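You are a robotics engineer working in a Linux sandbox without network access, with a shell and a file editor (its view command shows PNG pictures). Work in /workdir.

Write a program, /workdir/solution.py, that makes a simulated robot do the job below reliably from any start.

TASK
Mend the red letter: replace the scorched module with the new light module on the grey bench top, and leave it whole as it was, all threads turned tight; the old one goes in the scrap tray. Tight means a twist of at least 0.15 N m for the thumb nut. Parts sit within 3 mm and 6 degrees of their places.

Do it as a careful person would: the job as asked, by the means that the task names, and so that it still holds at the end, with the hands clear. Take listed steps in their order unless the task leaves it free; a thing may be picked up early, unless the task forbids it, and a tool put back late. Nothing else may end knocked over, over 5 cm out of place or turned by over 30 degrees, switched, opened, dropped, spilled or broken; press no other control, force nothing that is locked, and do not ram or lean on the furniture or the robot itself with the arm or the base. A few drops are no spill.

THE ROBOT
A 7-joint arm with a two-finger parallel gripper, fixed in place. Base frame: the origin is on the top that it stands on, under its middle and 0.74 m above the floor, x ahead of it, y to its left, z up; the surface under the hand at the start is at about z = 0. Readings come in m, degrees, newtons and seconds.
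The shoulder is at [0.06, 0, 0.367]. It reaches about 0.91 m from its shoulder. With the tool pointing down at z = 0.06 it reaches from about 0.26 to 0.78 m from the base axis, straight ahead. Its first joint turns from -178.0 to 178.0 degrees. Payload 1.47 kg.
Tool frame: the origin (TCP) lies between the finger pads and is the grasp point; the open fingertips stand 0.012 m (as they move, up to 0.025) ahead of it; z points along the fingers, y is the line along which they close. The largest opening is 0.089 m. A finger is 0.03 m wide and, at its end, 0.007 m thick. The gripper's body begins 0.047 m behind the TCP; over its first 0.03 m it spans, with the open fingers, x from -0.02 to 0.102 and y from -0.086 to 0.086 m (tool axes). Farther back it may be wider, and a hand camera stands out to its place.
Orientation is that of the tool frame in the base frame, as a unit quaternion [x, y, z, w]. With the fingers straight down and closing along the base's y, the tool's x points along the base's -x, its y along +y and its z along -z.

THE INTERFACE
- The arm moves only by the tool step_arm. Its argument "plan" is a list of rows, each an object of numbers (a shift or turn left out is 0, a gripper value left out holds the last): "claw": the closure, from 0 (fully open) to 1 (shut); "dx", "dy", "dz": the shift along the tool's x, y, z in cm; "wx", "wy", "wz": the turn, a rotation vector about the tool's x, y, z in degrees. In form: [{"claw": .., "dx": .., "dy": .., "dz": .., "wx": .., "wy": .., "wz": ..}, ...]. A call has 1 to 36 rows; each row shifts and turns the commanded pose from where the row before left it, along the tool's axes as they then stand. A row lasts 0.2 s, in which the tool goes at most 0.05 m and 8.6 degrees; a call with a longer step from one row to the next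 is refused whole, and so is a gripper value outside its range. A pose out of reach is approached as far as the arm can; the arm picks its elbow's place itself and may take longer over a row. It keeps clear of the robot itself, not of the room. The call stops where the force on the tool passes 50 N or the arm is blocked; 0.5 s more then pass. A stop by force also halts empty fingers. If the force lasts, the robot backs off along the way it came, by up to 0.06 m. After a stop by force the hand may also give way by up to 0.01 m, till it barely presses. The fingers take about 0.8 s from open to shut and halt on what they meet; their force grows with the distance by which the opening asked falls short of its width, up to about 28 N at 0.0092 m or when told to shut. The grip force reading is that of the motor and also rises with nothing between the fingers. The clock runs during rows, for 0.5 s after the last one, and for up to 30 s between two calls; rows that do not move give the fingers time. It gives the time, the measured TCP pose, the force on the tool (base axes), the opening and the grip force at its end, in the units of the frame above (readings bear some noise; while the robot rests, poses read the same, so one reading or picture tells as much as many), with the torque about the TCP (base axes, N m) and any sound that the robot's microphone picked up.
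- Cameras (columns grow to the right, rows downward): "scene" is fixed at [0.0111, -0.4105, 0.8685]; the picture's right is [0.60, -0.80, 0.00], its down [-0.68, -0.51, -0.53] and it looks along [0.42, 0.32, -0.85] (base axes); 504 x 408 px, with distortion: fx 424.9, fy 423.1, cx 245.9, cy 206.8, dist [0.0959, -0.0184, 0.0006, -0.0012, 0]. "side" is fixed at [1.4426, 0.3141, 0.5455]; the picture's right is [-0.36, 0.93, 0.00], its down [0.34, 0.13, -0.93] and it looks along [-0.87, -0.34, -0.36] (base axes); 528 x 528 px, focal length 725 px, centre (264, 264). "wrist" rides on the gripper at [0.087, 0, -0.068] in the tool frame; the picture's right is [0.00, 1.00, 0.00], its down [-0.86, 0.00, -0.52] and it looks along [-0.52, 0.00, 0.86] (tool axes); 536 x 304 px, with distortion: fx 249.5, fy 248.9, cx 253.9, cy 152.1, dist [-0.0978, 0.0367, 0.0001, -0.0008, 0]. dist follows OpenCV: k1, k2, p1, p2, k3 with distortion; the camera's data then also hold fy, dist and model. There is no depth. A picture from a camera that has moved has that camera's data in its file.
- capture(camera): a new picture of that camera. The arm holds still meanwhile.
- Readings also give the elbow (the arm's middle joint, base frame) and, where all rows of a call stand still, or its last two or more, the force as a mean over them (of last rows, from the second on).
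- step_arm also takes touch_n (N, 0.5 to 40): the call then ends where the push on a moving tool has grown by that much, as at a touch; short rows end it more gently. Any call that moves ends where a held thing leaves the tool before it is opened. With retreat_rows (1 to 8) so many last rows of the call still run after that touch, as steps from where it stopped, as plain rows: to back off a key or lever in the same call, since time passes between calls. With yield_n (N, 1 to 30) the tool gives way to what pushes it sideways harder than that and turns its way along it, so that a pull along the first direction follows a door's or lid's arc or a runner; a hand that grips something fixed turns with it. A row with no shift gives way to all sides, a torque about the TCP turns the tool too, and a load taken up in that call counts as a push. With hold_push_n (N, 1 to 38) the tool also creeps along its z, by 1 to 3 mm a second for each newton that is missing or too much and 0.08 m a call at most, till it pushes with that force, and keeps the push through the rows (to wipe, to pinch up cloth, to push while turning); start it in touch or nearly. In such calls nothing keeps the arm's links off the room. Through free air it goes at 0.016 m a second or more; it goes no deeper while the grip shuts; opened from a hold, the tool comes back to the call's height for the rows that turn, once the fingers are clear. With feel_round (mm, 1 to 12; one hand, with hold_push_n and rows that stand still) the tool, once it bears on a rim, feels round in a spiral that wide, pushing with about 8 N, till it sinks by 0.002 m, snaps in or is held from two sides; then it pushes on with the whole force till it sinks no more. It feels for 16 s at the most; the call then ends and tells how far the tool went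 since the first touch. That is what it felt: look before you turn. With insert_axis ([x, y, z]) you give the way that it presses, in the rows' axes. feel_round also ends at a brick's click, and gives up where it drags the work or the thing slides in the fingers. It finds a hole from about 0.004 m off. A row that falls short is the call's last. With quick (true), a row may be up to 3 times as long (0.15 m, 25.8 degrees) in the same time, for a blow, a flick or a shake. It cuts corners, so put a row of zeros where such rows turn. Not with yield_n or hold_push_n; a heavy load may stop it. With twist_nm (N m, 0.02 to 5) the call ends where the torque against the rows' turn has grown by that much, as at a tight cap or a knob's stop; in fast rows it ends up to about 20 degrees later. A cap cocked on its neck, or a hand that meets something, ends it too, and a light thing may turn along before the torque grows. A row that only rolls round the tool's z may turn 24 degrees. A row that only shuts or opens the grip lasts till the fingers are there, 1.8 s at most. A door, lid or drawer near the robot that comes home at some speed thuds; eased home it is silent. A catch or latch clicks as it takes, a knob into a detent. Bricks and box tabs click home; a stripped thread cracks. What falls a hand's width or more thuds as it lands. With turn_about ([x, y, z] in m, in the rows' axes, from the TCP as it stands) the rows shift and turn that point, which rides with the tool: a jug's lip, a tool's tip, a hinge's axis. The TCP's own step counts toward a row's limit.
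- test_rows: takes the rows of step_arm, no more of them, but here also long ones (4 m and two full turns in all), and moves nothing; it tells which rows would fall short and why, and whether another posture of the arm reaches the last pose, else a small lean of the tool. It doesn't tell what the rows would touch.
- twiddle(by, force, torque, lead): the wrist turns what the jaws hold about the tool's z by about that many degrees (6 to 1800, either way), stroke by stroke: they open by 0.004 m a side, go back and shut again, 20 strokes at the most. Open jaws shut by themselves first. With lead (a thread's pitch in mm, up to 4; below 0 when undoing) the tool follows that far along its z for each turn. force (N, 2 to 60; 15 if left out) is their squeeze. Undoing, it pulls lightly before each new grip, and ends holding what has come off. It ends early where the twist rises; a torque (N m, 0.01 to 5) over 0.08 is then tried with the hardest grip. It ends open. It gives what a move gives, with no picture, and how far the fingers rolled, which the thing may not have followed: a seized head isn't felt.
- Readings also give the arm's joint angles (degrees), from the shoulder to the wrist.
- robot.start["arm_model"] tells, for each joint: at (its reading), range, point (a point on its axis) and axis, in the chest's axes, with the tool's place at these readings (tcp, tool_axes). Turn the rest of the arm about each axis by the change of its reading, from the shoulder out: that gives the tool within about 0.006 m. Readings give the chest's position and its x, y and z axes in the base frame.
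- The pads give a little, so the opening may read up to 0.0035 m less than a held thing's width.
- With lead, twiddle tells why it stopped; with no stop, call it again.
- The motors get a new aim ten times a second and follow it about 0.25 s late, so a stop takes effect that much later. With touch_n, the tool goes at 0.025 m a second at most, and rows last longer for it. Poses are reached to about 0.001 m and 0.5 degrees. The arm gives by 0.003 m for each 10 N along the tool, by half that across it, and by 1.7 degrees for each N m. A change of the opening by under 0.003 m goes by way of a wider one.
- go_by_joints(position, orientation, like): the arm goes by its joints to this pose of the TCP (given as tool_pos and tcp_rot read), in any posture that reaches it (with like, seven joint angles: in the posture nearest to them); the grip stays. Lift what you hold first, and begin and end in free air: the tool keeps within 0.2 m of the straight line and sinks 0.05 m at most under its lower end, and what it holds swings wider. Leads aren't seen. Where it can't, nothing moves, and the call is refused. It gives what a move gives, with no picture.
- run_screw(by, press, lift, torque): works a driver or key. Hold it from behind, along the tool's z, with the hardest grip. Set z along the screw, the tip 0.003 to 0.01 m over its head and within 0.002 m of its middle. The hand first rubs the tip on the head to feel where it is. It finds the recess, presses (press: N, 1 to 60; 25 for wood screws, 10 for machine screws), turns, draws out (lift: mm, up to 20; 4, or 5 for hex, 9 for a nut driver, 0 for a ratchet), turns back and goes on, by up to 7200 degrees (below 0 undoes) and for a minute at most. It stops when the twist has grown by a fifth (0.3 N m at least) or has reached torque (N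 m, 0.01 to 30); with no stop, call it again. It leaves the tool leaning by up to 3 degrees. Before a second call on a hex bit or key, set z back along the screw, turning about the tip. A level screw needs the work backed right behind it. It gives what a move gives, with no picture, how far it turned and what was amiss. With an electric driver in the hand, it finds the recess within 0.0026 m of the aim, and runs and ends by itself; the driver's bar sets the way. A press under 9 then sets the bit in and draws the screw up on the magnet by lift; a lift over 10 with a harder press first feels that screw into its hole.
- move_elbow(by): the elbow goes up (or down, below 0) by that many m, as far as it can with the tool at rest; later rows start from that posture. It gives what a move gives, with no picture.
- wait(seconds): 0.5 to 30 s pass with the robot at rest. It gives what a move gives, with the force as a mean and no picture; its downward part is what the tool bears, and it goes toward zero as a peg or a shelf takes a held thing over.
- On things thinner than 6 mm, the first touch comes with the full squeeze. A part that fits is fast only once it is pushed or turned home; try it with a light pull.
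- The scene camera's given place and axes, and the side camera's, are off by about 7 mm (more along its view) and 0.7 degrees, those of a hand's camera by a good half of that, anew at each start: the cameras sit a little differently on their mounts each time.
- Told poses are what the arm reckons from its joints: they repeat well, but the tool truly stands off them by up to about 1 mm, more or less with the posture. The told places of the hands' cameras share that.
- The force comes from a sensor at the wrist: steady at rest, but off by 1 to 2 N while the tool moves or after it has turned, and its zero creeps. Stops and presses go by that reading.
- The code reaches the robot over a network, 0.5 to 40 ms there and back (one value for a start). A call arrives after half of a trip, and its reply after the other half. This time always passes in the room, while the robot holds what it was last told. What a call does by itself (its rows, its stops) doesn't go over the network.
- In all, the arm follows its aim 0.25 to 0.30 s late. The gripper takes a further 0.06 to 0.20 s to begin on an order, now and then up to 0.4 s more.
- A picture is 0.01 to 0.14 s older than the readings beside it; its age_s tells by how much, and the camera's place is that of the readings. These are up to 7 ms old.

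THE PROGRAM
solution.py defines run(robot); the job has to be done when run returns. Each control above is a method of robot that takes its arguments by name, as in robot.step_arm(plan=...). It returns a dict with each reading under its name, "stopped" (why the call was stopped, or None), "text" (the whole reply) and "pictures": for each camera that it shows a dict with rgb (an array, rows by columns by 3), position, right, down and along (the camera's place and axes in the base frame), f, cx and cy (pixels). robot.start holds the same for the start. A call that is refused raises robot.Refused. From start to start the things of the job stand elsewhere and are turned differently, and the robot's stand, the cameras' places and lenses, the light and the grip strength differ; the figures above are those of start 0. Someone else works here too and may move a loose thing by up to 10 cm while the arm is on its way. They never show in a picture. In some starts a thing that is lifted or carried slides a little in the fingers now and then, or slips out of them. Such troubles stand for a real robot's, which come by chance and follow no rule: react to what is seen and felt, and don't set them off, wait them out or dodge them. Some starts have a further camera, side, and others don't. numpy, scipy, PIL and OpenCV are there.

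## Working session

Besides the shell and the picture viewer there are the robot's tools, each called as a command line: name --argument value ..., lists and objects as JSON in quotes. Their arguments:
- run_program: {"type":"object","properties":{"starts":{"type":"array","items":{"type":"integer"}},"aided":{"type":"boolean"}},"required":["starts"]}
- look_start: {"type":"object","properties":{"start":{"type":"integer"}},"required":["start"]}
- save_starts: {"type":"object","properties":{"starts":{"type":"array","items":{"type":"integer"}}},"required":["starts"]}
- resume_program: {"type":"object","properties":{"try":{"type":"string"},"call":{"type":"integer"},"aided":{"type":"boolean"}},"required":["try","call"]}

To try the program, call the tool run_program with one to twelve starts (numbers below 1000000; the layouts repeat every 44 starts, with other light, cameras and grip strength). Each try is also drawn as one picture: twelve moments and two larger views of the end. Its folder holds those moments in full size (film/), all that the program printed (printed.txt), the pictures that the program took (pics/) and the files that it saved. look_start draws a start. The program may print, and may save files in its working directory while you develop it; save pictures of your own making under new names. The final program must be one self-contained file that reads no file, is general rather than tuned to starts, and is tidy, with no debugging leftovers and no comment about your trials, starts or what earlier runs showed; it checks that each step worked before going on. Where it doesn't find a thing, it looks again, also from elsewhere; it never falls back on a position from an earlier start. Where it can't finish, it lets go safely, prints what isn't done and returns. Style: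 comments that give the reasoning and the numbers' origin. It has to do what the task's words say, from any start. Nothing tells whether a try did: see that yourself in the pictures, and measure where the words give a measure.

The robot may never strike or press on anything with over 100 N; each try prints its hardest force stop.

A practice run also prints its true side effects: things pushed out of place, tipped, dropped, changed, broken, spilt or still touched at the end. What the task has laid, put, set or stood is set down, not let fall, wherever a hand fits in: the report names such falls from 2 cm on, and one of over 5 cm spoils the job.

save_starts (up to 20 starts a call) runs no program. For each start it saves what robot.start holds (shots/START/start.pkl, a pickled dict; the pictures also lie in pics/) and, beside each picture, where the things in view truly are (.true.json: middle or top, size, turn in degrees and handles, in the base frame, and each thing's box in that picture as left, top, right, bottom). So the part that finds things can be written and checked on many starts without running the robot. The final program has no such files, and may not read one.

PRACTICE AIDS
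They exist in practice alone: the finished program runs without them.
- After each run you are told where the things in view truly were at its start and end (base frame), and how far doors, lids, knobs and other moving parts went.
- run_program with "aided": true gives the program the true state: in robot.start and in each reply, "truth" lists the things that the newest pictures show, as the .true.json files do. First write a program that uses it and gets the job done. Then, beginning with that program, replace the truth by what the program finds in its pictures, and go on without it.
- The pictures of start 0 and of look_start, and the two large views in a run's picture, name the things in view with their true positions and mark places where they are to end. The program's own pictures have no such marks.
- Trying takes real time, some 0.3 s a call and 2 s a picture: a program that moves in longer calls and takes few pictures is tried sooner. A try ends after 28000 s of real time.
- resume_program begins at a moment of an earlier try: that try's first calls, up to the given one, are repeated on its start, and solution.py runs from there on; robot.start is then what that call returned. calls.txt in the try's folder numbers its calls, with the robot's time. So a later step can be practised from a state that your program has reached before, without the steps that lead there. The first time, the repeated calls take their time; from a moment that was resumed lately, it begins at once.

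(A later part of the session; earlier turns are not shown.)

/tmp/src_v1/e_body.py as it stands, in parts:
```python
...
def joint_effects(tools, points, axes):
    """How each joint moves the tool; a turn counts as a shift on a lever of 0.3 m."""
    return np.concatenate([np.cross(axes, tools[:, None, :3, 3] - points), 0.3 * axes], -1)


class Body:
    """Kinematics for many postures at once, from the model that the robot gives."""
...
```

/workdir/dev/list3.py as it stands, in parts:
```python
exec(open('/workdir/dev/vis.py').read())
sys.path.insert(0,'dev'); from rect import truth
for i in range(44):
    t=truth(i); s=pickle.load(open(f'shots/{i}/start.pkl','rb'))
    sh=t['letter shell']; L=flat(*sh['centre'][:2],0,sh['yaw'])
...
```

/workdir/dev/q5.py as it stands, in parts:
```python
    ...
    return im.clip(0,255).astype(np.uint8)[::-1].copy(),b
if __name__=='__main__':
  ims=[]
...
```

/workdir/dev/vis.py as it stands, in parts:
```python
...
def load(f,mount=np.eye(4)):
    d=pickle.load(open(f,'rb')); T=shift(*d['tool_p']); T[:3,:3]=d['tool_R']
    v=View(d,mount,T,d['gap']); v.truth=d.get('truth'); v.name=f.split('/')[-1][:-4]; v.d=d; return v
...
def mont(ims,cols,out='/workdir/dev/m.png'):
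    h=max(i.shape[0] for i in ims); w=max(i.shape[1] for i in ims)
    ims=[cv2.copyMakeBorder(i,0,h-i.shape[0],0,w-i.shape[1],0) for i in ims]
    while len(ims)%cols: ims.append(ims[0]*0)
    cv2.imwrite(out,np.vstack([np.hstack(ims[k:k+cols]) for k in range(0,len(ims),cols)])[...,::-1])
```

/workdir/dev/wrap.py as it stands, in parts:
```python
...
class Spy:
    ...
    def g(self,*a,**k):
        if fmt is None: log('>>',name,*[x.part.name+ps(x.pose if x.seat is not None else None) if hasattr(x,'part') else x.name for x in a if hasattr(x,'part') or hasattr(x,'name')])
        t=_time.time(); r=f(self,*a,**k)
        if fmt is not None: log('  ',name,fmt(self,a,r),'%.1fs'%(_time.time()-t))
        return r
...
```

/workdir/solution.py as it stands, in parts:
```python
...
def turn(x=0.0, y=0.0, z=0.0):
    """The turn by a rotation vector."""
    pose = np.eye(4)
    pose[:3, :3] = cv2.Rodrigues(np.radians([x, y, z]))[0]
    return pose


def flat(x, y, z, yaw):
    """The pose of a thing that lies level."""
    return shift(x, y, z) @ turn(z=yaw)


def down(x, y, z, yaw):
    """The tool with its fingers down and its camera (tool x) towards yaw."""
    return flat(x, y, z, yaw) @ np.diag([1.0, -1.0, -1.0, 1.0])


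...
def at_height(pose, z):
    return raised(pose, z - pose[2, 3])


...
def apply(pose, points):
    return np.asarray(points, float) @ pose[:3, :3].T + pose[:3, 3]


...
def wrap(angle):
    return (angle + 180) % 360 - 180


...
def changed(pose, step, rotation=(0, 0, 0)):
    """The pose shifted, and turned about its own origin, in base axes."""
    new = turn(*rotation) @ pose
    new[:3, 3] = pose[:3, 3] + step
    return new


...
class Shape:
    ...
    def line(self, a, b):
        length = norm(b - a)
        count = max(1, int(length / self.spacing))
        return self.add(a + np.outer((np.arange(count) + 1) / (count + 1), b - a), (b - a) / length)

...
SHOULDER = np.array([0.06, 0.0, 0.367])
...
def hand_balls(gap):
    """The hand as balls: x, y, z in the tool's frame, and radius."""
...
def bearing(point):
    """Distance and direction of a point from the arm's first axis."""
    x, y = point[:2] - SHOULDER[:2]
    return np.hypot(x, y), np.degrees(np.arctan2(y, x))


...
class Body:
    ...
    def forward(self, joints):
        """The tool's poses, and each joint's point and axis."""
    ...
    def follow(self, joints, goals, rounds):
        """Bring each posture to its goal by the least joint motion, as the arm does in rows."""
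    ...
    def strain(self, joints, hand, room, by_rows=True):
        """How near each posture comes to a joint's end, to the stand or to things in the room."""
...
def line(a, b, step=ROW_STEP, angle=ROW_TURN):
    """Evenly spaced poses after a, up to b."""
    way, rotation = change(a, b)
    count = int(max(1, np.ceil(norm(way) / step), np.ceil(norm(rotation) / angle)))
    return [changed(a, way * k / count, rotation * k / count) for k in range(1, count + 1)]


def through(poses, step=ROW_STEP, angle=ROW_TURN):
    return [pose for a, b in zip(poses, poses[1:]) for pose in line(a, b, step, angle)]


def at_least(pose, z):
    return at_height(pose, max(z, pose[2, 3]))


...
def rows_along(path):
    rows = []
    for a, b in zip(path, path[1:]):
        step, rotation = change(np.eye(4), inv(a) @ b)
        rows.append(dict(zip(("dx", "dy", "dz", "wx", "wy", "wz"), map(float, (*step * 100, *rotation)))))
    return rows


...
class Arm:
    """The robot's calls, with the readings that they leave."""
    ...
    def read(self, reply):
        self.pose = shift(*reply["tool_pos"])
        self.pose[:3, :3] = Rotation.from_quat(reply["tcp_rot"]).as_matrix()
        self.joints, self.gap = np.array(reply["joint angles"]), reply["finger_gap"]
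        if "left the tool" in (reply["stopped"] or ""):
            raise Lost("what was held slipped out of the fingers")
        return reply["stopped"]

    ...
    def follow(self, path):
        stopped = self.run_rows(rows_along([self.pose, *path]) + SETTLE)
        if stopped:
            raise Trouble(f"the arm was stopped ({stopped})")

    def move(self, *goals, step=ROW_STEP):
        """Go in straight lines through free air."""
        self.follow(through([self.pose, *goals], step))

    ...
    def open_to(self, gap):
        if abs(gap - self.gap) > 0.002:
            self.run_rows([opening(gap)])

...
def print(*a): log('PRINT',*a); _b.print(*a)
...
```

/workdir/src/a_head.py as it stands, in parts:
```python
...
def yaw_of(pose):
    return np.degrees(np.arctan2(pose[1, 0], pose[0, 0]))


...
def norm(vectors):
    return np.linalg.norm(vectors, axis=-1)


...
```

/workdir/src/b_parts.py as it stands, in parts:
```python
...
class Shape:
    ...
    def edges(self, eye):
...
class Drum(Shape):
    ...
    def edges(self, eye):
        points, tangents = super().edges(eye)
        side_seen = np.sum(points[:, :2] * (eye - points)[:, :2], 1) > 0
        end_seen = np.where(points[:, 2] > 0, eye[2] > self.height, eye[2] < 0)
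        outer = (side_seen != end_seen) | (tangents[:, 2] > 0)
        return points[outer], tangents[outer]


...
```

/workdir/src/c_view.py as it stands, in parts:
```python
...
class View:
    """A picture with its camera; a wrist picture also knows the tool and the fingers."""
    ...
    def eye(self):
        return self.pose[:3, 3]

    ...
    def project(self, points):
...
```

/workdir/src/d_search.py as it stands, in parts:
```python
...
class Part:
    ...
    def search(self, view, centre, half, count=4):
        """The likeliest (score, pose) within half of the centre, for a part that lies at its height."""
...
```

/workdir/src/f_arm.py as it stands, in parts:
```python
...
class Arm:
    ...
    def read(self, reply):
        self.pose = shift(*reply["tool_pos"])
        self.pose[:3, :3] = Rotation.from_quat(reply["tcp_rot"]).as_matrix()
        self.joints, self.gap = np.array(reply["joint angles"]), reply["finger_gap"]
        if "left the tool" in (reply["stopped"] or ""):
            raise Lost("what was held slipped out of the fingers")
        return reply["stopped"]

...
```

```bash
cd /workdir && cat > dev/x1.py <<'E'

import pickle, time as _t
def run(robot):
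    arm=Arm(robot); b=arm.body; rng=np.random.default_rng(int(abs(robot.start['pictures']['wrist']['f'])*1e4)); arm.room=lambda p:p[...,2]+1
    arm.move(at_least(arm.pose,0.3)); arm.open_to(0.036); hand=hand_balls(0.036)
    out=[]; T0=_t.time(); n=0
    def swing(q):
        a=arm.joints; k=int(np.ceil(np.abs((q-a)[:6]).max()/50))
        for t in np.arange(1,k+1)/k:
            qq=a+t*(q-a); arm.swing(b.forward(qq[None])[0][0],qq); out.append(('swing',qq,arm.joints.copy()))
    while _t.time()-T0<700 and n<60:
        z=rng.choice([0.03,0.05,0.08,0.11,0.14,0.18]); az=rng.uniform(0,20)
        yaw=az+(rng.uniform(-90,90) if rng.random()<0.7 else rng.uniform(90,270))
        P=lambda r,z=z,yaw=yaw: down(*apply(flat(*SHOULDER[:2],z,az),(r,0,0)),yaw)
        r0=rng.choice([0.14,0.15,0.17,0.19]); G=P(r0)
        seed=np.array([[az+rng.uniform(-140,140),rng.uniform(-60,70),rng.uniform(-140,140),150,rng.uniform(-170,170),rng.uniform(-60,70),rng.uniform(-170,170)]])
        q,e=b.follow(seed,G[None],40)
        if e[0]>1e-3: continue
        q=wrap(q); q[:,3]%=360
        if (np.minimum(q-b.limits[:,0],b.limits[:,1]-q)<3).any() or b.forward(q)[1][0,3,2]<0.45: continue
        top=P(0.26,0.2)
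        for T in through([G,P(0.26),top],0.01): q,e=b.follow(q,T[None],8)
        if e[0]>1e-3 or b.strain(q,hand,arm.room)[0]>1: continue
        a=arm.joints; qs=a+np.linspace(0,1,30)[:,None]*(q[0]-a); tl=b.forward(qs)[0]
        if b.strain(qs,hand,lambda p:np.minimum(p[...,2]-0.08,p[...,1]+0.36),False)[1:].max()>3: continue
        n+=1
        try:
            swing(q[0])
            for zz in (0.03,0.08,0.13):
                t=robot.test_rows(plan=rows_along([arm.pose,P(0.26,zz),P(0.10,zz)]))
                out.append(('test',arm.joints.copy(),[arm.pose,P(0.26,zz),P(0.10,zz)],t['text']))
            path=through([arm.pose,P(0.26)])+line(P(0.26),P(0.10),0.01)
            q0=arm.joints.copy()
            o=robot.step_arm(plan=rows_along([arm.pose,*path])); arm.read(o)
            pics={c:robot.capture(camera=c)['pictures'][c] for c in ('side','scene') if c in robot.start['pictures']} if n%8==1 else None
            out.append(('edge',arm.joints.copy(),arm.pose,o['stopped'],o['text'],q0,path,pics))
            here=arm.pose; back=changed(here,apply(turn(z=az),(0.26-bearing(here[:3,3])[0],0,0)))
            o=robot.step_arm(plan=rows_along([here,*through([here,back,at_height(back,0.2)],0.03)])); arm.read(o)
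            out.append(('back',arm.joints.copy(),arm.pose,o['stopped'],o['text']))
        except Exception as ex:
            out.append(('fail',arm.joints.copy(),q[0],repr(ex)))
        pickle.dump(out,open('edge.pkl','wb'))
    print(n)
E
cat src/[a-z]_*.py dev/x1.py > solution.py
```

```text
(no output)
```

run_program --starts '[14,18,41,26,10,30,58,62]' --aided true

```text
start 14: the program ran to its end; ended at 3 s after 2 calls; force stops 0; side effects: none; picture: runs/015_start14/film.png
truly, at the start (base frame, m): light module middle [0.055, -0.315, 0.008], turned -174.0 degrees; letter shell middle [0.306, -0.315, 0.03], turned 180.0 degrees; thumb nut middle [0.354, -0.397, 0.057], turned 180.0 degrees; thumb nut middle [0.252, -0.241, 0.057], turned 180.0 degrees; scrap tray top [0.578, -0.348, 0.004], turned 152.0 degrees; leaflet middle [0.405, -0.558, 0.133], turned 179.0 degrees; letter plaque middle [0.307, -0.315, 0.03], turned 180.0 degrees; scrap tray middle [0.578, -0.348, 0.013], turned 152.0 degrees
truly, at the end (base frame, m): light module middle [0.055, -0.315, 0.008], turned -174.0 degrees; letter shell middle [0.306, -0.315, 0.03], turned 180.0 degrees; thumb nut middle [0.354, -0.397, 0.057], turned 180.0 degrees; thumb nut middle [0.252, -0.241, 0.057], turned 180.0 degrees; scrap tray top [0.578, -0.348, 0.004], turned 152.0 degrees; leaflet middle [0.405, -0.558, 0.133], turned 179.0 degrees; letter plaque middle [0.307, -0.315, 0.03], turned 180.0 degrees
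0

start 18: the program ran to its end; ended at 3 s after 2 calls; force stops 0; side effects: none; picture: runs/015_start18/film.png
truly, at the start (base frame, m): light module middle [0.425, -0.049, 0.008], turned 5.0 degrees; letter shell middle [0.306, -0.315, 0.03], turned -180.0 degrees; thumb nut middle [0.354, -0.397, 0.057], turned 180.0 degrees; thumb nut middle [0.252, -0.241, 0.057], turned 180.0 degrees; scrap tray top [0.589, -0.162, 0.004], turned 146.0 degrees; letter plaque middle [0.308, -0.315, 0.03], turned -180.0 degrees; leaflet middle [0.253, -0.567, 0.133], turned -177.0 degrees; scrap tray middle [0.589, -0.162, 0.013], turned 146.0 degrees
truly, at the end (base frame, m): light module middle [0.425, -0.049, 0.008], turned 5.0 degrees; letter shell middle [0.306, -0.315, 0.03], turned -180.0 degrees; thumb nut middle [0.354, -0.397, 0.057], turned 180.0 degrees; thumb nut middle [0.252, -0.241, 0.057], turned 180.0 degrees; scrap tray top [0.589, -0.162, 0.004], turned 146.0 degrees; leaflet middle [0.253, -0.567, 0.133], turned -177.0 degrees; letter plaque middle [0.308, -0.315, 0.03], turned -180.0 degrees; scrap tray middle [0.589, -0.162, 0.013], turned 146.0 degrees
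0

start 41: the program ran to its end; ended at 773 s after 556 calls; force stops 0; side effects: none; picture: runs/015_start41/film.png
truly, at the start (base frame, m): light module middle [0.091, -0.326, 0.008], turned 86.0 degrees; letter shell middle [0.256, -0.315, 0.03], turned 180.0 degrees; thumb nut middle [0.304, -0.397, 0.057], turned 180.0 degrees; thumb nut middle [0.202, -0.241, 0.057], turned 180.0 degrees; scrap tray top [0.482, -0.367, 0.004], turned 167.0 degrees; scrap tray middle [0.482, -0.367, 0.013], turned 167.0 degrees; letter plaque middle [0.257, -0.315, 0.03], turned 180.0 degrees
truly, at the end (base frame, m): light module middle [0.091, -0.326, 0.008], turned 86.0 degrees; letter shell middle [0.256, -0.315, 0.03], turned 180.0 degrees; thumb nut middle [0.304, -0.397, 0.057], turned 180.0 degrees; thumb nut middle [0.202, -0.241, 0.057], turned 180.0 degrees; scrap tray top [0.482, -0.367, 0.004], turned 167.0 degrees; letter plaque middle [0.257, -0.315, 0.03], turned 180.0 degrees; scrap tray middle [0.482, -0.367, 0.013], turned 167.0 degrees
60

start 26: the program ran to its end; ended at 3 s after 2 calls; force stops 0; side effects: none; picture: runs/015_start26/film.png
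truly, at the start (base frame, m): light module middle [0.042, -0.283, 0.008], turned 0.0 degrees; letter shell middle [0.256, -0.315, 0.03], turned -180.0 degrees; thumb nut middle [0.304, -0.397, 0.057], turned 180.0 degrees; thumb nut middle [0.202, -0.241, 0.057], turned 180.0 degrees; scrap tray top [0.587, -0.2, 0.004], turned 157.0 degrees; leaflet middle [0.253, -0.577, 0.133], turned 178.0 degrees; letter plaque middle [0.258, -0.315, 0.03], turned -180.0 degrees
truly, at the end (base frame, m): light module middle [0.042, -0.283, 0.008], turned 0.0 degrees; letter shell middle [0.256, -0.315, 0.03], turned -180.0 degrees; thumb nut middle [0.304, -0.397, 0.057], turned 180.0 degrees; thumb nut middle [0.202, -0.241, 0.057], turned 180.0 degrees; scrap tray top [0.587, -0.2, 0.004], turned 157.0 degrees; leaflet middle [0.253, -0.577, 0.133], turned 178.0 degrees; letter plaque middle [0.258, -0.315, 0.03], turned -180.0 degrees
0

start 10: the program ran to its end; ended at 773 s after 557 calls; force stops 0; side effects: none; picture: runs/015_start10/film.png
truly, at the start (base frame, m): light module middle [0.001, -0.393, 0.008], turned 91.0 degrees; letter shell middle [0.206, -0.315, 0.03], turned 180.0 degrees; thumb nut middle [0.254, -0.397, 0.057], turned 180.0 degrees; thumb nut middle [0.152, -0.241, 0.057], turned 180.0 degrees; scrap tray top [0.472, -0.15, 0.004], turned 177.0 degrees; scrap tray middle [0.472, -0.15, 0.013], turned 177.0 degrees; letter plaque middle [0.207, -0.315, 0.03], turned 180.0 degrees
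truly, at the end (base frame, m): light module middle [0.001, -0.393, 0.008], turned 91.0 degrees; letter shell middle [0.206, -0.315, 0.03], turned 180.0 degrees; thumb nut middle [0.254, -0.397, 0.057], turned 180.0 degrees; thumb nut middle [0.152, -0.241, 0.057], turned 180.0 degrees; scrap tray top [0.472, -0.15, 0.004], turned 177.0 degrees; scrap tray middle [0.472, -0.15, 0.013], turned 177.0 degrees; letter plaque middle [0.207, -0.315, 0.03], turned 180.0 degrees
60

start 30: the program ran to its end; ended at 3 s after 2 calls; force stops 0; side effects: none; picture: runs/015_start30/film.png
truly, at the start (base frame, m): light module middle [-0.038, -0.383, 0.008], turned 175.0 degrees; letter shell middle [0.156, -0.315, 0.03], turned 180.0 degrees; thumb nut middle [0.204, -0.397, 0.057], turned 180.0 degrees; thumb nut middle [0.102, -0.241, 0.057], turned 180.0 degrees; scrap tray top [0.443, -0.159, 0.004], turned -165.0 degrees; leaflet middle [0.155, -0.568, 0.133], turned -177.0 degrees; letter plaque middle [0.157, -0.315, 0.03], turned 180.0 degrees; scrap tray middle [0.443, -0.159, 0.013], turned -165.0 degrees
truly, at the end (base frame, m): light module middle [-0.038, -0.383, 0.008], turned 175.0 degrees; letter shell middle [0.156, -0.315, 0.03], turned 180.0 degrees; thumb nut middle [0.204, -0.397, 0.057], turned 180.0 degrees; thumb nut middle [0.102, -0.241, 0.057], turned 180.0 degrees; scrap tray top [0.443, -0.159, 0.004], turned -165.0 degrees; leaflet middle [0.155, -0.568, 0.133], turned -177.0 degrees; letter plaque middle [0.157, -0.315, 0.03], turned 180.0 degrees; scrap tray middle [0.443, -0.159, 0.013], turned -165.0 degrees
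0

start 58: the program ran to its end; ended at 761 s after 551 calls; force stops 0; side effects: none; picture: runs/015_start58/film.png
truly, at the start (base frame, m): light module middle [0.055, -0.315, 0.008], turned -174.0 degrees; letter shell middle [0.306, -0.315, 0.03], turned 180.0 degrees; thumb nut middle [0.354, -0.397, 0.057], turned 180.0 degrees; thumb nut middle [0.252, -0.241, 0.057], turned 180.0 degrees; scrap tray top [0.578, -0.348, 0.004], turned 152.0 degrees; letter plaque middle [0.307, -0.315, 0.03], turned 180.0 degrees; scrap tray middle [0.578, -0.348, 0.013], turned 152.0 degrees
truly, at the end (base frame, m): light module middle [0.055, -0.315, 0.008], turned -174.0 degrees; letter shell middle [0.306, -0.315, 0.03], turned 180.0 degrees; thumb nut middle [0.354, -0.397, 0.057], turned 180.0 degrees; thumb nut middle [0.252, -0.241, 0.057], turned 180.0 degrees; scrap tray top [0.578, -0.348, 0.004], turned 152.0 degrees; letter plaque middle [0.307, -0.315, 0.03], turned 180.0 degrees
60

start 62: the program ran to its end; ended at 774 s after 561 calls; force stops 0; side effects: none; picture: runs/015_start62/film.png
truly, at the start (base frame, m): light module middle [0.425, -0.049, 0.008], turned 5.0 degrees; letter shell middle [0.306, -0.315, 0.03], turned 180.0 degrees; thumb nut middle [0.354, -0.397, 0.057], turned 180.0 degrees; thumb nut middle [0.252, -0.241, 0.057], turned 180.0 degrees; scrap tray top [0.589, -0.162, 0.004], turned 146.0 degrees; letter plaque middle [0.307, -0.315, 0.03], turned 180.0 degrees; scrap tray middle [0.589, -0.162, 0.013], turned 146.0 degrees; leaflet middle [0.253, -0.567, 0.133], turned -177.0 degrees
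truly, at the end (base frame, m): light module middle [0.425, -0.049, 0.008], turned 5.0 degrees; letter shell middle [0.306, -0.315, 0.03], turned 180.0 degrees; thumb nut middle [0.354, -0.397, 0.057], turned 180.0 degrees; thumb nut middle [0.252, -0.241, 0.057], turned 180.0 degrees; scrap tray top [0.589, -0.162, 0.004], turned 146.0 degrees; scrap tray middle [0.589, -0.162, 0.013], turned 146.0 degrees; letter plaque middle [0.307, -0.315, 0.03], turned 180.0 degrees
60
```

```bash
cd /workdir && cat > dev/y1.py <<'E'
exec(open('/workdir/dev/vis.py').read())
import re,collections
b=Body(pickle.load(open('shots/41/start.pkl','rb')))
D=[x for f in sorted(glob.glob('runs/015_*/edge.pkl')) for x in pickle.load(open(f,'rb'))]
print(collections.Counter(x[0] for x in D))
for x in [x for x in D if x[0]=='fail'][:6]: print(x)
for x in [x for x in D if x[0]=='test'][:60:13]: print(x[3][:700]); print()
print([x for x in D if x[0]=='edge'][0][4][:900])
sw=np.array([np.abs(x[1]-x[2]).max() for x in D if x[0]=='swing']); print('swing err',np.percentile(sw,[50,90,99,100]))
print(collections.Counter(re.sub(r'[\d.]+','N',str(x[3]))[:90]+'|'+str(set(re.findall(r'row \d+: ([^;]*);',x[4]))) for x in D if x[0] in('edge',)))
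print(collections.Counter(re.sub(r'[\d.]+','N',str(x[3]))[:90]+'|'+str(set(re.findall(r'row \d+: ([^;]*);',x[4]))) for x in D if x[0] in('back',)))
for i in (14,18,26,30):
    s=pickle.load(open(f'shots/{i}/start.pkl','rb')); print(s['joint angles'],s['elbow'],s['tool_pos'])
E
python dev/y1.py
```

```text
Counter({'swing': 953, 'test': 720, 'edge': 240, 'back': 240})
would fall short: row 2 (row 2: the arm would meet the robot's body; short by 0.06 m and 0.0 degrees; no clear posture reaches the last pose from here)

would fall short: row 2 (row 2: the arm would meet the robot's body; short by 0.034 m and 0.0 degrees; no clear posture reaches the last pose from here)

would fall short: row 2 (row 2: the arm would meet the robot's body; short by 0.07 m and 0.0 degrees; no clear posture reaches the last pose from here)

would fall short: row 2 (row 2: the arm would meet the robot's body; short by 0.04 m and 0.0 degrees; no clear posture reaches the last pose from here; it does with the tool turned by [-3.0, 30.0, 0.0] degrees about the base axes)

would fall short: row 2 (row 2: the arm would meet the robot's body; short by 0.129 m and 0.0 degrees; no clear posture reaches the last pose from here)

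clock: 11.5
tool_pos: [0.1795, 0.0008, 0.1807]
tcp_rot: [-0.398, 0.917, 0.002, 0.001]
ft_force: [-0.2, 0.5, 0.2]
wrist_torque: [-0.04, -0.03, -0.02]
finger_gap: 0.0355
finger_force: 0.0
joint angles: [70.3, -43.7, -44.2, 172.3, 140.8, -49.3, 16.2]
elbow: [0.0351, -0.178, 0.6051]
out of reach, approached as far as the arm can: row 16 (row 16: the arm would meet the robot's body; short by 0.01 m and 0.0 degrees)
joints allow a turn about the tool's z of: [0.0, 0.0]
chest position: [0.0, -0.0001, 0.3672]
chest axes: [[1.0, 0.0, 0.0], [0.0, 1.0, 0.0], [0.0, 0.0, 1.0]]
swing err [ 1.93  4.79  7.7  19.59]
Counter({'None|{"the arm would meet the robot\'s body"}': 229, "None|{'joint 4 at its end (1 is at the shoulder)'}": 4, 'stopped in row N: the arm was blocked (arm near the robot\'s body); the commanded pose is n|{"the arm was blocked (arm near the robot\'s body)"}': 4, 'stopped in row N: the arm was blocked (arm near the robot\'s body); the commanded pose is n|{"the arm would meet the robot\'s body", "the arm was blocked (arm near the robot\'s body)"}': 3})
Counter({'None|set()': 240})
[-65.4, 11.2, -5.4, 116.9, 1.4, 51.9, 108.4] [0.1009, -0.0998, 0.6439] [0.2276, -0.4731, 0.2476]
[-48.8, 8.5, -4.5, 120.3, 0.8, 51.2, 126.3] [0.1198, -0.0738, 0.649] [0.3526, -0.3896, 0.2484]
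[-92.6, -0.5, -0.5, 128.7, 0.0, 51.8, 86.9] [0.0569, -0.0499, 0.6601] [0.0359, -0.4426, 0.2625]
[-68.1, -11.2, 4.0, 127.5, 0.9, 63.6, 115.4] [0.0608, 0.006, 0.665] [0.2417, -0.3701, 0.335]
```

```bash
cd /workdir && cat > dev/y2.py <<'E'
exec(open('/workdir/dev/vis.py').read())
ims=[]
b=Body(pickle.load(open('shots/41/start.pkl','rb')))
for f in sorted(glob.glob('runs/015_*/edge.pkl')):
    for x in pickle.load(open(f,'rb')):
        if x[0]=='edge' and x[7] and 'side' in x[7] and len(ims)<12:
            v=View(x[7]['side']); c=v.project(np.array([0.1,0,0.36]))
            im=cv2.getRectSubPix(v.rgb.astype(np.uint8),(270,400),(float(c[0]),float(c[1])))
            cv2.putText(im,' '.join('%d'%a for a in x[1]),(3,12),0,0.45,(255,255,0),1); ims.append(im)
print(len(ims)); mont(ims,6)
print(np.round(b.forward(np.zeros((1,7)))[1][0],4).tolist(),b.forward(np.zeros((1,7)))[2][0],b.forward(np.zeros((1,7)))[0][0]*1000)
E
python dev/y2.py
```

```text
12
[[0.0602, -0.0001, 0.3671], [0.0602, -0.0001, 0.3671], [0.0602, -0.0001, 0.6601], [0.1127, -0.0001, 0.6602], [0.0353, -0.0001, 1.0026], [0.0353, -0.0001, 1.0026], [-0.0408, -0.0001, 1.0997]] [[ 0.  0.  1.]
 [ 0.  1.  0.]
 [ 0. -0.  1.]
 [ 0.  1. -0.]
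 [ 0.  0.  1.]
 [ 0.  1. -0.]
 [ 0.  0.  1.]] [[-1000.      -0.05     0.2    -40.77]
 [    0.05 -1000.       0.11    -0.1 ]
 [    0.2      0.11  1000.    1249.46]
 [    0.       0.       0.    1000.  ]]
```

View /workdir/dev/m.png

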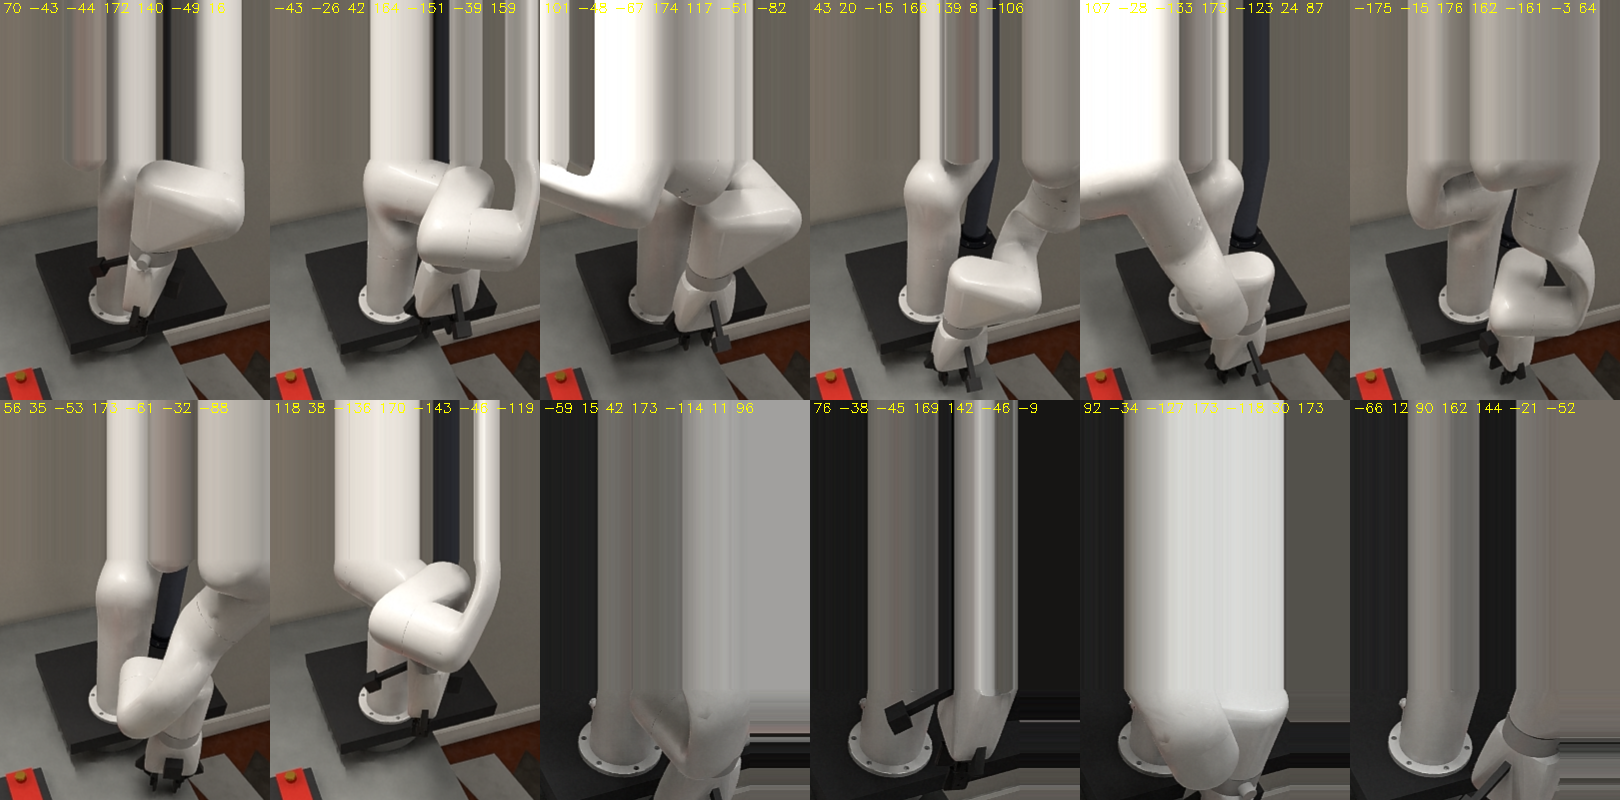

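```bash
cd /workdir && cat > dev/y3.py <<'E'
exec(open('/workdir/dev/vis.py').read())
import re
b=Body(pickle.load(open('shots/41/start.pkl','rb')))
D=[x for f in sorted(glob.glob('runs/015_*/edge.pkl')) for x in pickle.load(open(f,'rb'))]
edge=[];free=[];errs=[];blocked=[]
for x in D:
    if x[0]=='swing': free.append(x[2])
    if x[0]=='edge':
        q=x[5][None]; r=bearing(x[2][:3,3])[0]
        for T in x[6]:
            if bearing(T[:3,3])[0]<r+0.002 : break
            q,e=b.follow(q,T[None],8)
            if bearing(T[:3,3])[0]<r+0.05 and abs(x[2][2,3]-x[6][-1][2,3])<0.003: free.append(q[0])
        q,e=b.follow(q,x[2][None],8); errs.append(np.abs(q[0]-x[1]).max())
        if 'joint 4' in x[4]: free.append(x[1])
        else: edge.append(x[1]); blocked.append(bool(x[3]))
n1=len(edge)
for x in D:
    if x[0]=='test':
        m=re.search(r"short: row 2 \(row 2: the arm would meet the robot's body; short by ([\d.]+) m",x[3])
        if not m: continue
        s=float(m.group(1)); A,B,C=x[2]; E=changed(B,(C[:3,3]-B[:3,3])*(1-s/0.16)); q=x[1][None]
        for T in through([A,B,E],0.01): q,e=b.follow(q,T[None],8)
        edge.append(q[0])
print(len(edge),n1,len(free),'follow err',np.percentile(errs,[50,75,90,99]))
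pickle.dump((np.array(edge),n1,np.array(free),blocked),open('dev/edges.pkl','wb'))
print([round(1e3*bearing(x[2][:3,3])[0]) for x in D if x[0]=='edge'][:80])
E
python dev/y3.py
cat > dev/y4.py <<'E'
exec(open('/workdir/dev/vis.py').read())
from scipy.optimize import least_squares
b=Body(pickle.load(open('shots/41/start.pkl','rb')))
edge,n1,free,blocked=pickle.load(open('dev/edges.pkl','rb'))
def frames(q):
    # link frames: origin at the joint's point, axes as in the zero posture
    t,p,a=b.forward(q); R=np.tile(np.eye(3),(len(q),1,1)); out=[]
    for k in range(7):
        R=R@Rotation.from_rotvec(np.outer(np.radians(q[:,k]),(0,0,1) if k%2==0 else (0,1,0))).as_matrix(); out.append((R,p[:,k]))
    out.append((t[:,:3,:3],t[:,:3,3])); return out
gap=0.036
def model(side):
    body=[(1,0,0,0,.06),(1,0,.09,0,.05),(1,0,.08,.09,.05),(1,0,0,.08,.05),(1,0,0,.16,.05),(0,0,0.03,-.06,.055)]
    arm=[(4,0,0,-.2,.045),(4,0,0,-.11,.045),(4,0,side*.08,-.07,.04),(4,0,side*.09,0,.04),(5,0,0,0,.045),(5,-.04,side*0.04,0,.04),(7,0,0,-.245,.045),(7,0,0,-.17,.042),
      (7,0,.02,-.1,.038),(7,0,-.02,-.1,.038),(7,.088,0,-.08,.027),(7,-.05,0,-.1,.027),(7,0,.049,-.055,.02),(7,0,-.049,-.055,.02),(7,0,.028,-.015,.018),(7,0,-.028,-.015,.018),(7,0,.018,.01,.016),(7,0,-.018,.01,.016)]
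    return np.array(body+arm),len(body)
def dist(F,links,P,nb,g,detail=False):
    C=np.stack([F[int(l)][0]@p[:3]+F[int(l)][1] for l,p in zip(links,P)],1); r=P[:,3]
    A,ra=C[:,nb:],r[nb:]
    d=norm(A[:,:,None]-C[:,None,:nb])-r[:nb]
    be=np.maximum(np.array([-.14,-.135,g[3]])-A,A-np.array([g[1],.215,g[4]])); box=norm(np.maximum(be,0))+np.minimum(be.max(-1),0)
    col=np.hypot(norm(A[...,:2]-SHOULDER[:2]),np.maximum(A[...,2]-SHOULDER[2],0))-g[2]
    ped=np.maximum(norm(A[...,:2])-g[5],A[...,2]-0.06)
    d=np.concatenate([d,box[...,None],col[...,None],ped[...,None]],-1)-ra[:,None]-g[0]
    return d if detail else d.min((1,2))
Fe,Ff=frames(edge),frames(free); w=np.where(np.arange(len(edge))<n1,1,0.5)
if __name__=='__main__':
  for side in (1,-1):
    M,nb=model(side); links=M[:,0]; g0=np.array([0.005,0.14,0.055,0.06,0.10,0.115]); x0=np.append(M[:,1:].ravel(),g0)
    sig=np.append(np.repeat(np.where(links==7,0.004,0.012),4),[0.01,0.003,0.005,0.005,0.002,0.005])
    def res(x):
        P=x[:-6].reshape(-1,4); return np.concatenate([w*dist(Fe,links,P,nb,x[-6:])/0.004,np.minimum(dist(Ff,links,P,nb,x[-6:]),0)/0.006,(x-x0)/sig])
    r=least_squares(res,x0,loss='soft_l1',x_scale=sig,max_nfev=25); x=r.x; P=x[:-6].reshape(-1,4)
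    d=dist(Fe,links,P,nb,x[-6:]); print('side',side,'cost',r.cost,'edge pct',1e3*np.percentile(d[:n1],[0,5,25,50,75,95,100]),'tests',1e3*np.percentile(d[n1:],[0,5,25,50,75,95,100]),'g',x[-6:]*1e3)
    if r.cost<500:
        dd=dist(Fe,links,P,nb,x[-6:],True); ia=dd.min(2).argmin(1); ib=dd.min(1).argmin(1)
        for k,(l,p) in enumerate(zip(links,P)): print(int(l),np.round(p*1e3),(ib==k).sum() if k<nb else (ia==k-nb).sum())
        print(np.bincount(ib)[nb:],'blocked',d[:n1][np.array(blocked)]*1e3)
        pickle.dump((links,P,nb,x[-6:]),open('dev/fit%d.pkl'%side,'wb'))
E
python dev/y4.py
```

```text
904 236 2102 follow err [  3.22  35.96  94.83 197.21]
[120, 157, 129, 147, 121, 116, 130, 129, 150, 129, 155, 157, 137, 129, 149, 142, 139, 180, 138, 174, 141, 189, 170, 232, 141, 113, 121, 129, 147, 192, 142, 175, 141, 124, 128, 141, 127, 181, 120, 175, 150, 162, 140, 142, 152, 175, 147, 139, 180, 140, 170, 150, 182, 194, 145, 156, 126, 196, 130, 159, 148, 178, 119, 156, 128, 136, 121, 117, 130, 129, 151, 129, 155, 157, 136, 129, 148, 141, 140, 180]
side 1 cost 58.92509406669984 edge pct [-1.38 -0.46 -0.1   0.21  0.4   0.86  1.11] tests [-1.55 -1.01 -0.32 -0.02  0.39  1.09  1.89] g [ -6.53 141.14  55.38  60.    99.77 115.  ]
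1 [-1.  1. -1. 58.] 0
1 [ -5. 100.   0.  10.] 2
1 [ -0.   0. 252.  77.] 880
1 [ 1.  2. 78. 46.] 2
1 [ -0.  -0. 160.  50.] 0
0 [ -2.  21. -58.  49.] 0
4 [  -1.    0. -364.   75.] 880
4 [  -0.   -0. -110.   45.] 0
4 [   1.   76. -147.   19.] 2
4 [ -1.  88. -31. -10.] 0
5 [-5.  7.  2. 31.] 0
5 [-38.  39.   1.  32.] 2
7 [   0.    0. -246.   44.] 0
7 [   0.    0. -170.   42.] 0
7 [   0.   20. -100.   38.] 0
7 [  -0.  -20. -100.   38.] 0
7 [ 97.   2. -89.  26.] 19
7 [-49.  -0. -96.  27.] 0
7 [  0.  49. -55.  20.] 1
7 [ -0. -50. -55.  21.] 0
7 [ -0.  28. -15.  18.] 0
7 [  0. -28. -15.  18.] 0
7 [-0. 18. 10. 16.] 0
7 [ -0. -18.  10.  16.] 0
[20] blocked [0.26 0.26 0.21 0.26 0.58 0.41 0.68]
side -1 cost 280.23157023590556 edge pct [-1.52 -0.54 -0.12  0.26  0.43  1.04  1.34] tests [-1.66 -1.09 -0.35 -0.03  0.42  1.18  1.87] g [-12.77 140.13  53.8   60.   103.6  115.  ]
1 [  9.  -4. -95.  52.] 1
1 [-0. 86. -3. 25.] 2
1 [ -0.   0. 320. 113.] 892
1 [ 0. -0. 80. 50.] 0
1 [  0.   0. 160.  50.] 0
0 [ 440. -116.  303. -290.] 0
4 [  -2.    0. -253.   76.] 892
4 [  -0.   -0. -110.   46.] 0
4 [  -7.  -80. -674.   40.] 0
4 [ 271.  -90.   55. -582.] 0
5 [-3.  3.  0. 35.] 0
5 [-38. -38.   1.  30.] 2
7 [  -0.   -0. -245.   45.] 0
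7 [  -0.   -0. -170.   42.] 0
7 [  -0.   20. -100.   38.] 0
7 [  -0.  -20. -100.   38.] 0
7 [ 88.   0. -80.  26.] 10
7 [ -50.    0. -100.   27.] 0
7 [ -0.  49. -55.  20.] 0
7 [  0. -49. -55.  20.] 0
7 [  0.  28. -15.  18.] 0
7 [ -0. -28. -15.  18.] 0
7 [ 0. 18. 10. 16.] 0
7 [ -0. -18.  10.  16.] 0
[9] blocked [0.3  0.3  0.31 0.3  0.67 0.46 0.77]
```

```bash
cd /workdir && cat > dev/y5.py <<'E'
exec(open('/workdir/dev/vis.py').read())
import re
b=Body(pickle.load(open('shots/41/start.pkl','rb')))
D=pickle.load(open('runs/015_start41/edge.pkl','rb')); I=lambda q:str([int(round(a)) for a in q]).replace(' ','')
for x in D:
    if x[0]=='edge':
        q=x[5][None]; r,az=bearing(x[2][:3,3]); w=1
        for T in x[6]:
            if bearing(T[:3,3])[0]<r+0.002 : break
            q,e=b.follow(q,T[None],8); w=min(w,np.linalg.svd(joint_effects(*b.forward(q)))[1][0,-1])
        q,e=b.follow(q,x[2][None],8); err=np.abs(q[0]-x[1]).max()
        print('r%3.0f z%3.0f y%4.0f'%(r*1e3,x[2][2,3]*1e3,wrap(yaw_of(x[2])-az)),I(x[5]),'->',I(x[1]),'err %.0f w%.0f'%(err,w*1e3),I(q[0]) if err>8 else '','B' if x[3] else '')
E
python dev/y5.py
```

```text
r148 z 51 y -15 [-125,41,134,166,-37,51,42] -> [-59,15,42,174,-114,11,96] err 241 w6 [-131,-12,171,170,126,3,-86] 
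r178 z110 y  30 [-61,44,101,146,127,-59,-149] -> [-56,17,90,162,136,-24,-154] err 24 w63 [-59,32,95,167,115,-36,-130] 
r119 z180 y-133 [100,-32,-81,144,137,-51,4] -> [71,-43,-44,172,141,-49,16] err 0 w70  
r156 z140 y  77 [-85,-35,80,144,-134,-52,49] -> [-49,-14,52,163,-156,-27,70] err 32 w58 [-69,-29,64,168,-132,-36,38] 
r128 z 31 y -45 [43,-38,-41,167,-32,49,70] -> [47,20,-16,168,143,9,-73] err 111 w23 [-24,34,37,185,32,-38,20] 
r136 z 81 y -51 [108,-38,-79,145,131,-54,-72] -> [121,-12,-87,175,117,-13,-40] err 4 w20  
r121 z140 y -54 [106,-55,-78,147,120,-67,-57] -> [75,-31,-50,174,137,-35,-61] err 26 w68 [94,-55,-64,179,116,-55,-35] 
r117 z140 y  51 [92,56,-103,148,-119,-68,60] -> [104,56,-116,180,-116,-56,38] err 0 w67  
r130 z181 y-113 [107,-27,-82,143,142,-48,-22] -> [77,-38,-45,169,143,-46,-10] err 1 w59  
r129 z110 y  20 [93,45,-101,146,-127,-59,98] -> [100,34,-110,178,-114,-35,71] err 1 w56  
r151 z180 y -21 [-89,-51,78,147,-122,-64,134] -> [-44,-27,43,164,-152,-40,160] err 36 w93 [-73,-54,60,170,-126,-59,124] 
r129 z110 y   7 [105,-44,-79,146,127,-58,-126] -> [85,-18,-61,173,135,-22,-122] err 22 w56 [96,-31,-68,177,116,-32,-99] 
r155 z 80 y-120 [-74,61,103,148,116,-72,13] -> [-35,9,52,166,142,-11,-6] err 56 w59 [-70,57,82,176,85,-57,44] B
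r157 z181 y  26 [-85,-54,77,148,-120,-66,85] -> [-44,-27,47,163,-150,-41,111] err 36 w95 [-72,-56,62,169,-124,-62,75] 
r136 z110 y -55 [118,-39,-80,145,131,-55,-68] -> [108,-25,-68,174,123,-28,-46] err 2 w47  
r129 z110 y   2 [86,21,-96,142,-149,-45,141] -> [112,12,-124,170,-148,-19,130] err 10 w15 [117,10,-127,169,-155,-18,140] 
r148 z 30 y -99 [61,-54,-60,164,-52,62,138] -> [92,-34,-128,173,-119,30,174] err 11 w54 [103,-29,-134,172,-120,24,180] 
r141 z 29 y  10 [-75,53,102,147,121,-65,-122] -> [41,21,-16,167,140,8,-125] err 95 w50 [-54,57,57,178,58,-56,-67] 
r140 z140 y -13 [114,-52,-78,147,121,-65,-99] -> [102,-50,-68,175,116,-52,-82] err 0 w74  
r180 z180 y  54 [-75,58,103,148,118,-70,-162] -> [-84,59,112,165,119,-66,-154] err 0 w103  
r137 z 30 y -33 [-126,52,121,164,-50,61,71] -> [-84,29,46,173,-124,25,116] err 6 w47  
r173 z110 y 113 [-69,28,98,143,142,-48,112] -> [-63,14,91,163,139,-22,120] err 1 w31  
r140 z140 y 120 [111,-50,-78,146,123,-63,125] -> [98,-46,-66,174,119,-48,143] err 1 w74  
r188 z 31 y 155 [64,-45,-52,166,-42,54,-124] -> [113,-34,-127,168,-109,29,-81] err 171 w19 [-13,28,44,174,54,-24,-197] 
r169 z110 y -79 [-68,48,102,146,124,-62,-36] -> [-67,12,90,163,144,-21,-52] err 39 w64 [-68,38,97,170,109,-40,-13] 
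r219 z 79 y 137 [-108,73,112,162,-64,80,-88] -> [-147,2,147,178,-18,4,-126] err 78 w96 [-108,66,80,170,-95,64,-82] B
r141 z 30 y  -9 [-79,21,96,142,149,-45,-135] -> [42,20,-14,167,139,8,-107] err 1 w12  
r114 z180 y -44 [114,-40,-80,145,130,-56,-79] -> [89,-50,-46,174,137,-54,-65] err 0 w84  
r121 z140 y -36 [105,-22,-84,142,149,-45,-107] -> [73,-26,-46,173,143,-32,-88] err 6 w29  
r129 z109 y  -2 [104,-38,-80,145,133,-54,-123] -> [90,-21,-63,175,128,-24,-104] err 0 w42  
r147 z110 y  94 [98,37,-100,145,-132,-54,31] -> [105,23,-107,171,-125,-27,13] err 2 w43  
r190 z 30 y-172 [62,-52,-59,164,-50,61,-151] -> [107,-33,-130,167,-110,26,-113] err 9 w47 [116,-28,-136,166,-110,20,-109] 
r141 z 30 y  23 [44,-40,-44,166,-36,51,3] -> [100,-29,-134,173,-122,24,59] err 176 w22 [-30,34,43,183,40,-36,-55] 
r174 z139 y   0 [-73,39,101,145,131,-55,-123] -> [-81,32,108,165,126,-39,-111] err 1 w66  
r140 z 31 y  -5 [50,-39,-43,166,-35,50,31] -> [108,-28,-134,173,-122,24,87] err 174 w23 [-19,32,40,184,36,-34,-23] 
r124 z180 y  62 [90,47,-101,146,-125,-61,54] -> [111,54,-128,174,-132,-58,41] err 0 w85  
r128 z110 y-128 [120,-36,-80,144,133,-53,4] -> [105,-22,-63,174,128,-25,21] err 1 w40  
r140 z109 y -63 [118,-38,-80,145,132,-54,-62] -> [108,-23,-68,173,125,-26,-41] err 1 w43  
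r129 z140 y  41 [124,-68,-76,149,113,-78,-145] -> [100,-39,-58,175,126,-41,-144] err 30 w73 [115,-69,-73,179,107,-69,-124] 
r181 z140 y-170 [79,41,-101,145,-129,-57,-69] -> [87,35,-106,165,-124,-41,-81] err 1 w71  
r119 z181 y-127 [108,-59,-77,148,117,-70,18] -> [92,-64,-54,176,127,-66,32] err 0 w83  
r172 z110 y  14 [-74,35,100,144,134,-52,-141] -> [-70,15,92,163,138,-23,-139] err 11 w41 [-71,20,95,165,129,-26,-128] 
r150 z 51 y  89 [-92,-42,79,146,-128,-57,32] -> [-176,-15,176,162,-161,-3,64] err 99 w31 [-118,-34,113,180,-68,-34,-35] 
r162 z 80 y  16 [64,-45,-52,165,-44,55,16] -> [66,-34,-89,181,-90,34,33] err 20 w7 [57,-15,-72,182,-78,14,29] 
r140 z 30 y   7 [91,24,-97,142,-145,-46,133] -> [-30,20,15,167,-139,8,110] err 1 w9  
r142 z 51 y -14 [84,26,-98,143,-143,-47,150] -> [-28,12,5,169,-132,2,122] err 0 w6  
r139 z 51 y -25 [-56,58,103,148,117,-70,-84] -> [49,12,-5,170,132,2,-84] err 92 w50 [-43,57,68,179,69,-56,-40] 
r179 z 30 y 141 [96,32,-100,144,-137,-51,-12] -> [57,36,-53,174,-62,-32,-89] err 2 w17  
r140 z 31 y -28 [-79,38,100,145,132,-54,-96] -> [39,20,-15,167,139,8,-87] err 85 w29 [-47,44,54,180,54,-44,-19] 
r169 z 80 y-154 [103,-37,-80,145,132,-54,31] -> [124,-18,-101,170,112,-18,61] err 3 w29  
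r150 z179 y -97 [-61,37,100,144,132,-54,-28] -> [-107,25,139,164,154,-39,-45] err 28 w80 [-83,41,125,168,135,-50,-18] 
r181 z 80 y-165 [57,-52,-59,164,-51,61,-157] -> [61,-24,-88,178,-82,24,-145] err 3 w26  
r192 z 51 y 177 [71,-62,-65,163,-58,70,-134] -> [84,-47,-110,171,-103,45,-116] err 3 w69  
r143 z110 y  70 [80,39,-100,145,-131,-55,54] -> [89,24,-110,172,-124,-27,34] err 1 w45  
r141 z 50 y  56 [80,50,-102,146,-123,-63,59] -> [60,48,-67,180,-67,-48,2] err 1 w41  
r155 z140 y  66 [-88,-55,78,148,-120,-67,46] -> [-47,-14,52,164,-155,-28,79] err 51 w79 [-79,-52,72,172,-113,-55,28] 
r126 z179 y-118 [87,26,-97,142,-144,-47,-105] -> [120,38,-137,170,-144,-45,-118] err 0 w56  
r196 z 50 y  64 [-100,-42,79,145,-128,-58,56] -> [-128,-34,115,169,-81,-31,6] err 3 w32  
r131 z 50 y -42 [-67,50,102,147,122,-64,-72] -> [43,12,-9,170,136,3,-71] err 91 w39 [-48,48,67,182,65,-48,-15] 
r157 z 50 y 145 [-82,24,97,142,146,-46,75] -> [24,13,-1,168,128,1,109] err 0 w9  
```

```bash
cd /workdir && cat > dev/y3.py <<'E'
exec(open('/workdir/dev/vis.py').read())
b=Body(pickle.load(open('shots/41/start.pkl','rb')))
D=[x for f in sorted(glob.glob('runs/01[56]_*/edge.pkl')) for x in pickle.load(open(f,'rb'))]
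edge=[[-139,5,128,164,168,-19,-29],[-42,13,86,161,145,-22,-71]];free=[];low=[];blocked=[True,True]
for x in D:
    if x[0]=='swing': free.append(x[2]); low.append(0.01)
    if x[0]=='edge':
        q=x[5][None]; r=bearing(x[2][:3,3])[0]; fr=[]
        for T in x[6]:
            m=bearing(T[:3,3])[0]-r
            if m<0.002 : break
            q,e=b.follow(q,T[None],8)
            if m<0.05: fr.append((q[0],m*0.4))
        q,e=b.follow(q,x[2][None],8)
        if np.abs(q[0]-x[1]).max()<5: free+=[f[0] for f in fr]; low+=[f[1] for f in fr]
        if "robot's body" in x[4]: edge.append(x[1]); blocked.append(bool(x[3]))
print(len(edge),len(free))
pickle.dump((np.array(edge),np.array(free),np.array(low),blocked),open('dev/edges.pkl','wb'))
E
python dev/y3.py
python - <<'E'
s=open('/workdir/dev/y4.py').read()
s=s.replace("edge,n1,free,blocked=pickle.load(open('dev/edges.pkl','rb'))","edge,free,low,blocked=pickle.load(open('dev/edges.pkl','rb')); n1=len(edge)")
s=s.replace("np.minimum(dist(Ff,links,P,nb,x[-6:]),0)","np.minimum(dist(Ff,links,P,nb,x[-6:])-low,0)").replace(",'tests',1e3*np.percentile(d[n1:],[0,5,25,50,75,95,100])","").replace("r.cost<500","True").replace("/0.004,np.min","/0.006,np.min")
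open('/workdir/dev/y4.py','w').write(s)
E
python dev/y4.py
```

```text
238 1562
side 1 cost 76.8657107550458 edge pct [-12.11  -5.69  -2.27  -0.     3.     9.19  13.34] g [  6.13 132.7   60.65  60.   102.76 115.  ]
1 [-0.  1. -1. 58.] 0
1 [ -0.  86. -10.  41.] 27
1 [ 7. 72. 90. 58.] 38
1 [ 0. -0. 80. 50.] 0
1 [ -0.  -0. 160.  50.] 0
0 [ -2.  29. -59.  52.] 0
4 [   0.   -0. -200.   45.] 0
4 [   5.  -11. -112.   57.] 38
4 [ -3.  57. -72.  20.] 5
4 [33. 70.  7.  4.] 4
5 [-0.  0. -0. 45.] 0
5 [-37.  31.  -1.  30.] 0
7 [  -2.   -0. -246.   44.] 15
7 [   1.   -0. -170.   42.] 12
7 [   0.   20. -100.   38.] 0
7 [   0.  -20. -100.   37.] 0
7 [ 91.   3. -78.  22.] 33
7 [-40.  -2. -88.  27.] 64
7 [ -1.  50. -54.  20.] 16
7 [  6. -52. -57.  23.] 24
7 [ -7.  33. -14.  26.] 27
7 [  0. -28. -15.  18.] 0
7 [ 0. 19. 10. 17.] 0
7 [ -0. -18.  10.  16.] 0
[82 91] blocked [-2.02  6.16  2.73  2.6  -2.07  2.25 -1.54  2.92 -1.65]
side -1 cost 58.51964100758063 edge pct [-11.57  -5.35  -1.99  -0.04   2.     9.47  11.84] g [  4.34 131.82  58.44  60.   100.87 115.  ]
1 [-0.  1. -1. 58.] 0
1 [ 0. 85. -3. 46.] 51
1 [-5. 75. 89. 53.] 10
1 [-0. -0. 80. 50.] 0
1 [  0.   0. 160.  50.] 0
0 [ -0.  30. -60.  55.] 0
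4 [  -0.    0. -200.   45.] 0
4 [   5.   -4. -112.   52.] 10
4 [-13. -64. -70.  37.] 33
4 [  3. -87.   1.  35.] 1
5 [ 0.  0.  0. 45.] 0
5 [-37. -41.  -7.  37.] 13
7 [  -2.    0. -247.   42.] 18
7 [   2.    0. -170.   42.] 12
7 [  -0.   20. -100.   38.] 0
7 [   0.  -20. -100.   38.] 0
7 [ 93.   5. -79.  24.] 37
7 [-47.   2. -88.  24.] 64
7 [ -1.  50. -54.  23.] 20
7 [  1. -55. -57.  22.] 26
7 [  0.  28. -15.  18.] 0
7 [  0. -28. -15.  18.] 0
7 [ 1. 22. 10. 21.] 4
7 [  0. -18.  10.  16.] 0
[ 72 105] blocked [-1.01  6.4   1.83  1.96  0.13  0.89  1.05  1.31  0.8 ]
```

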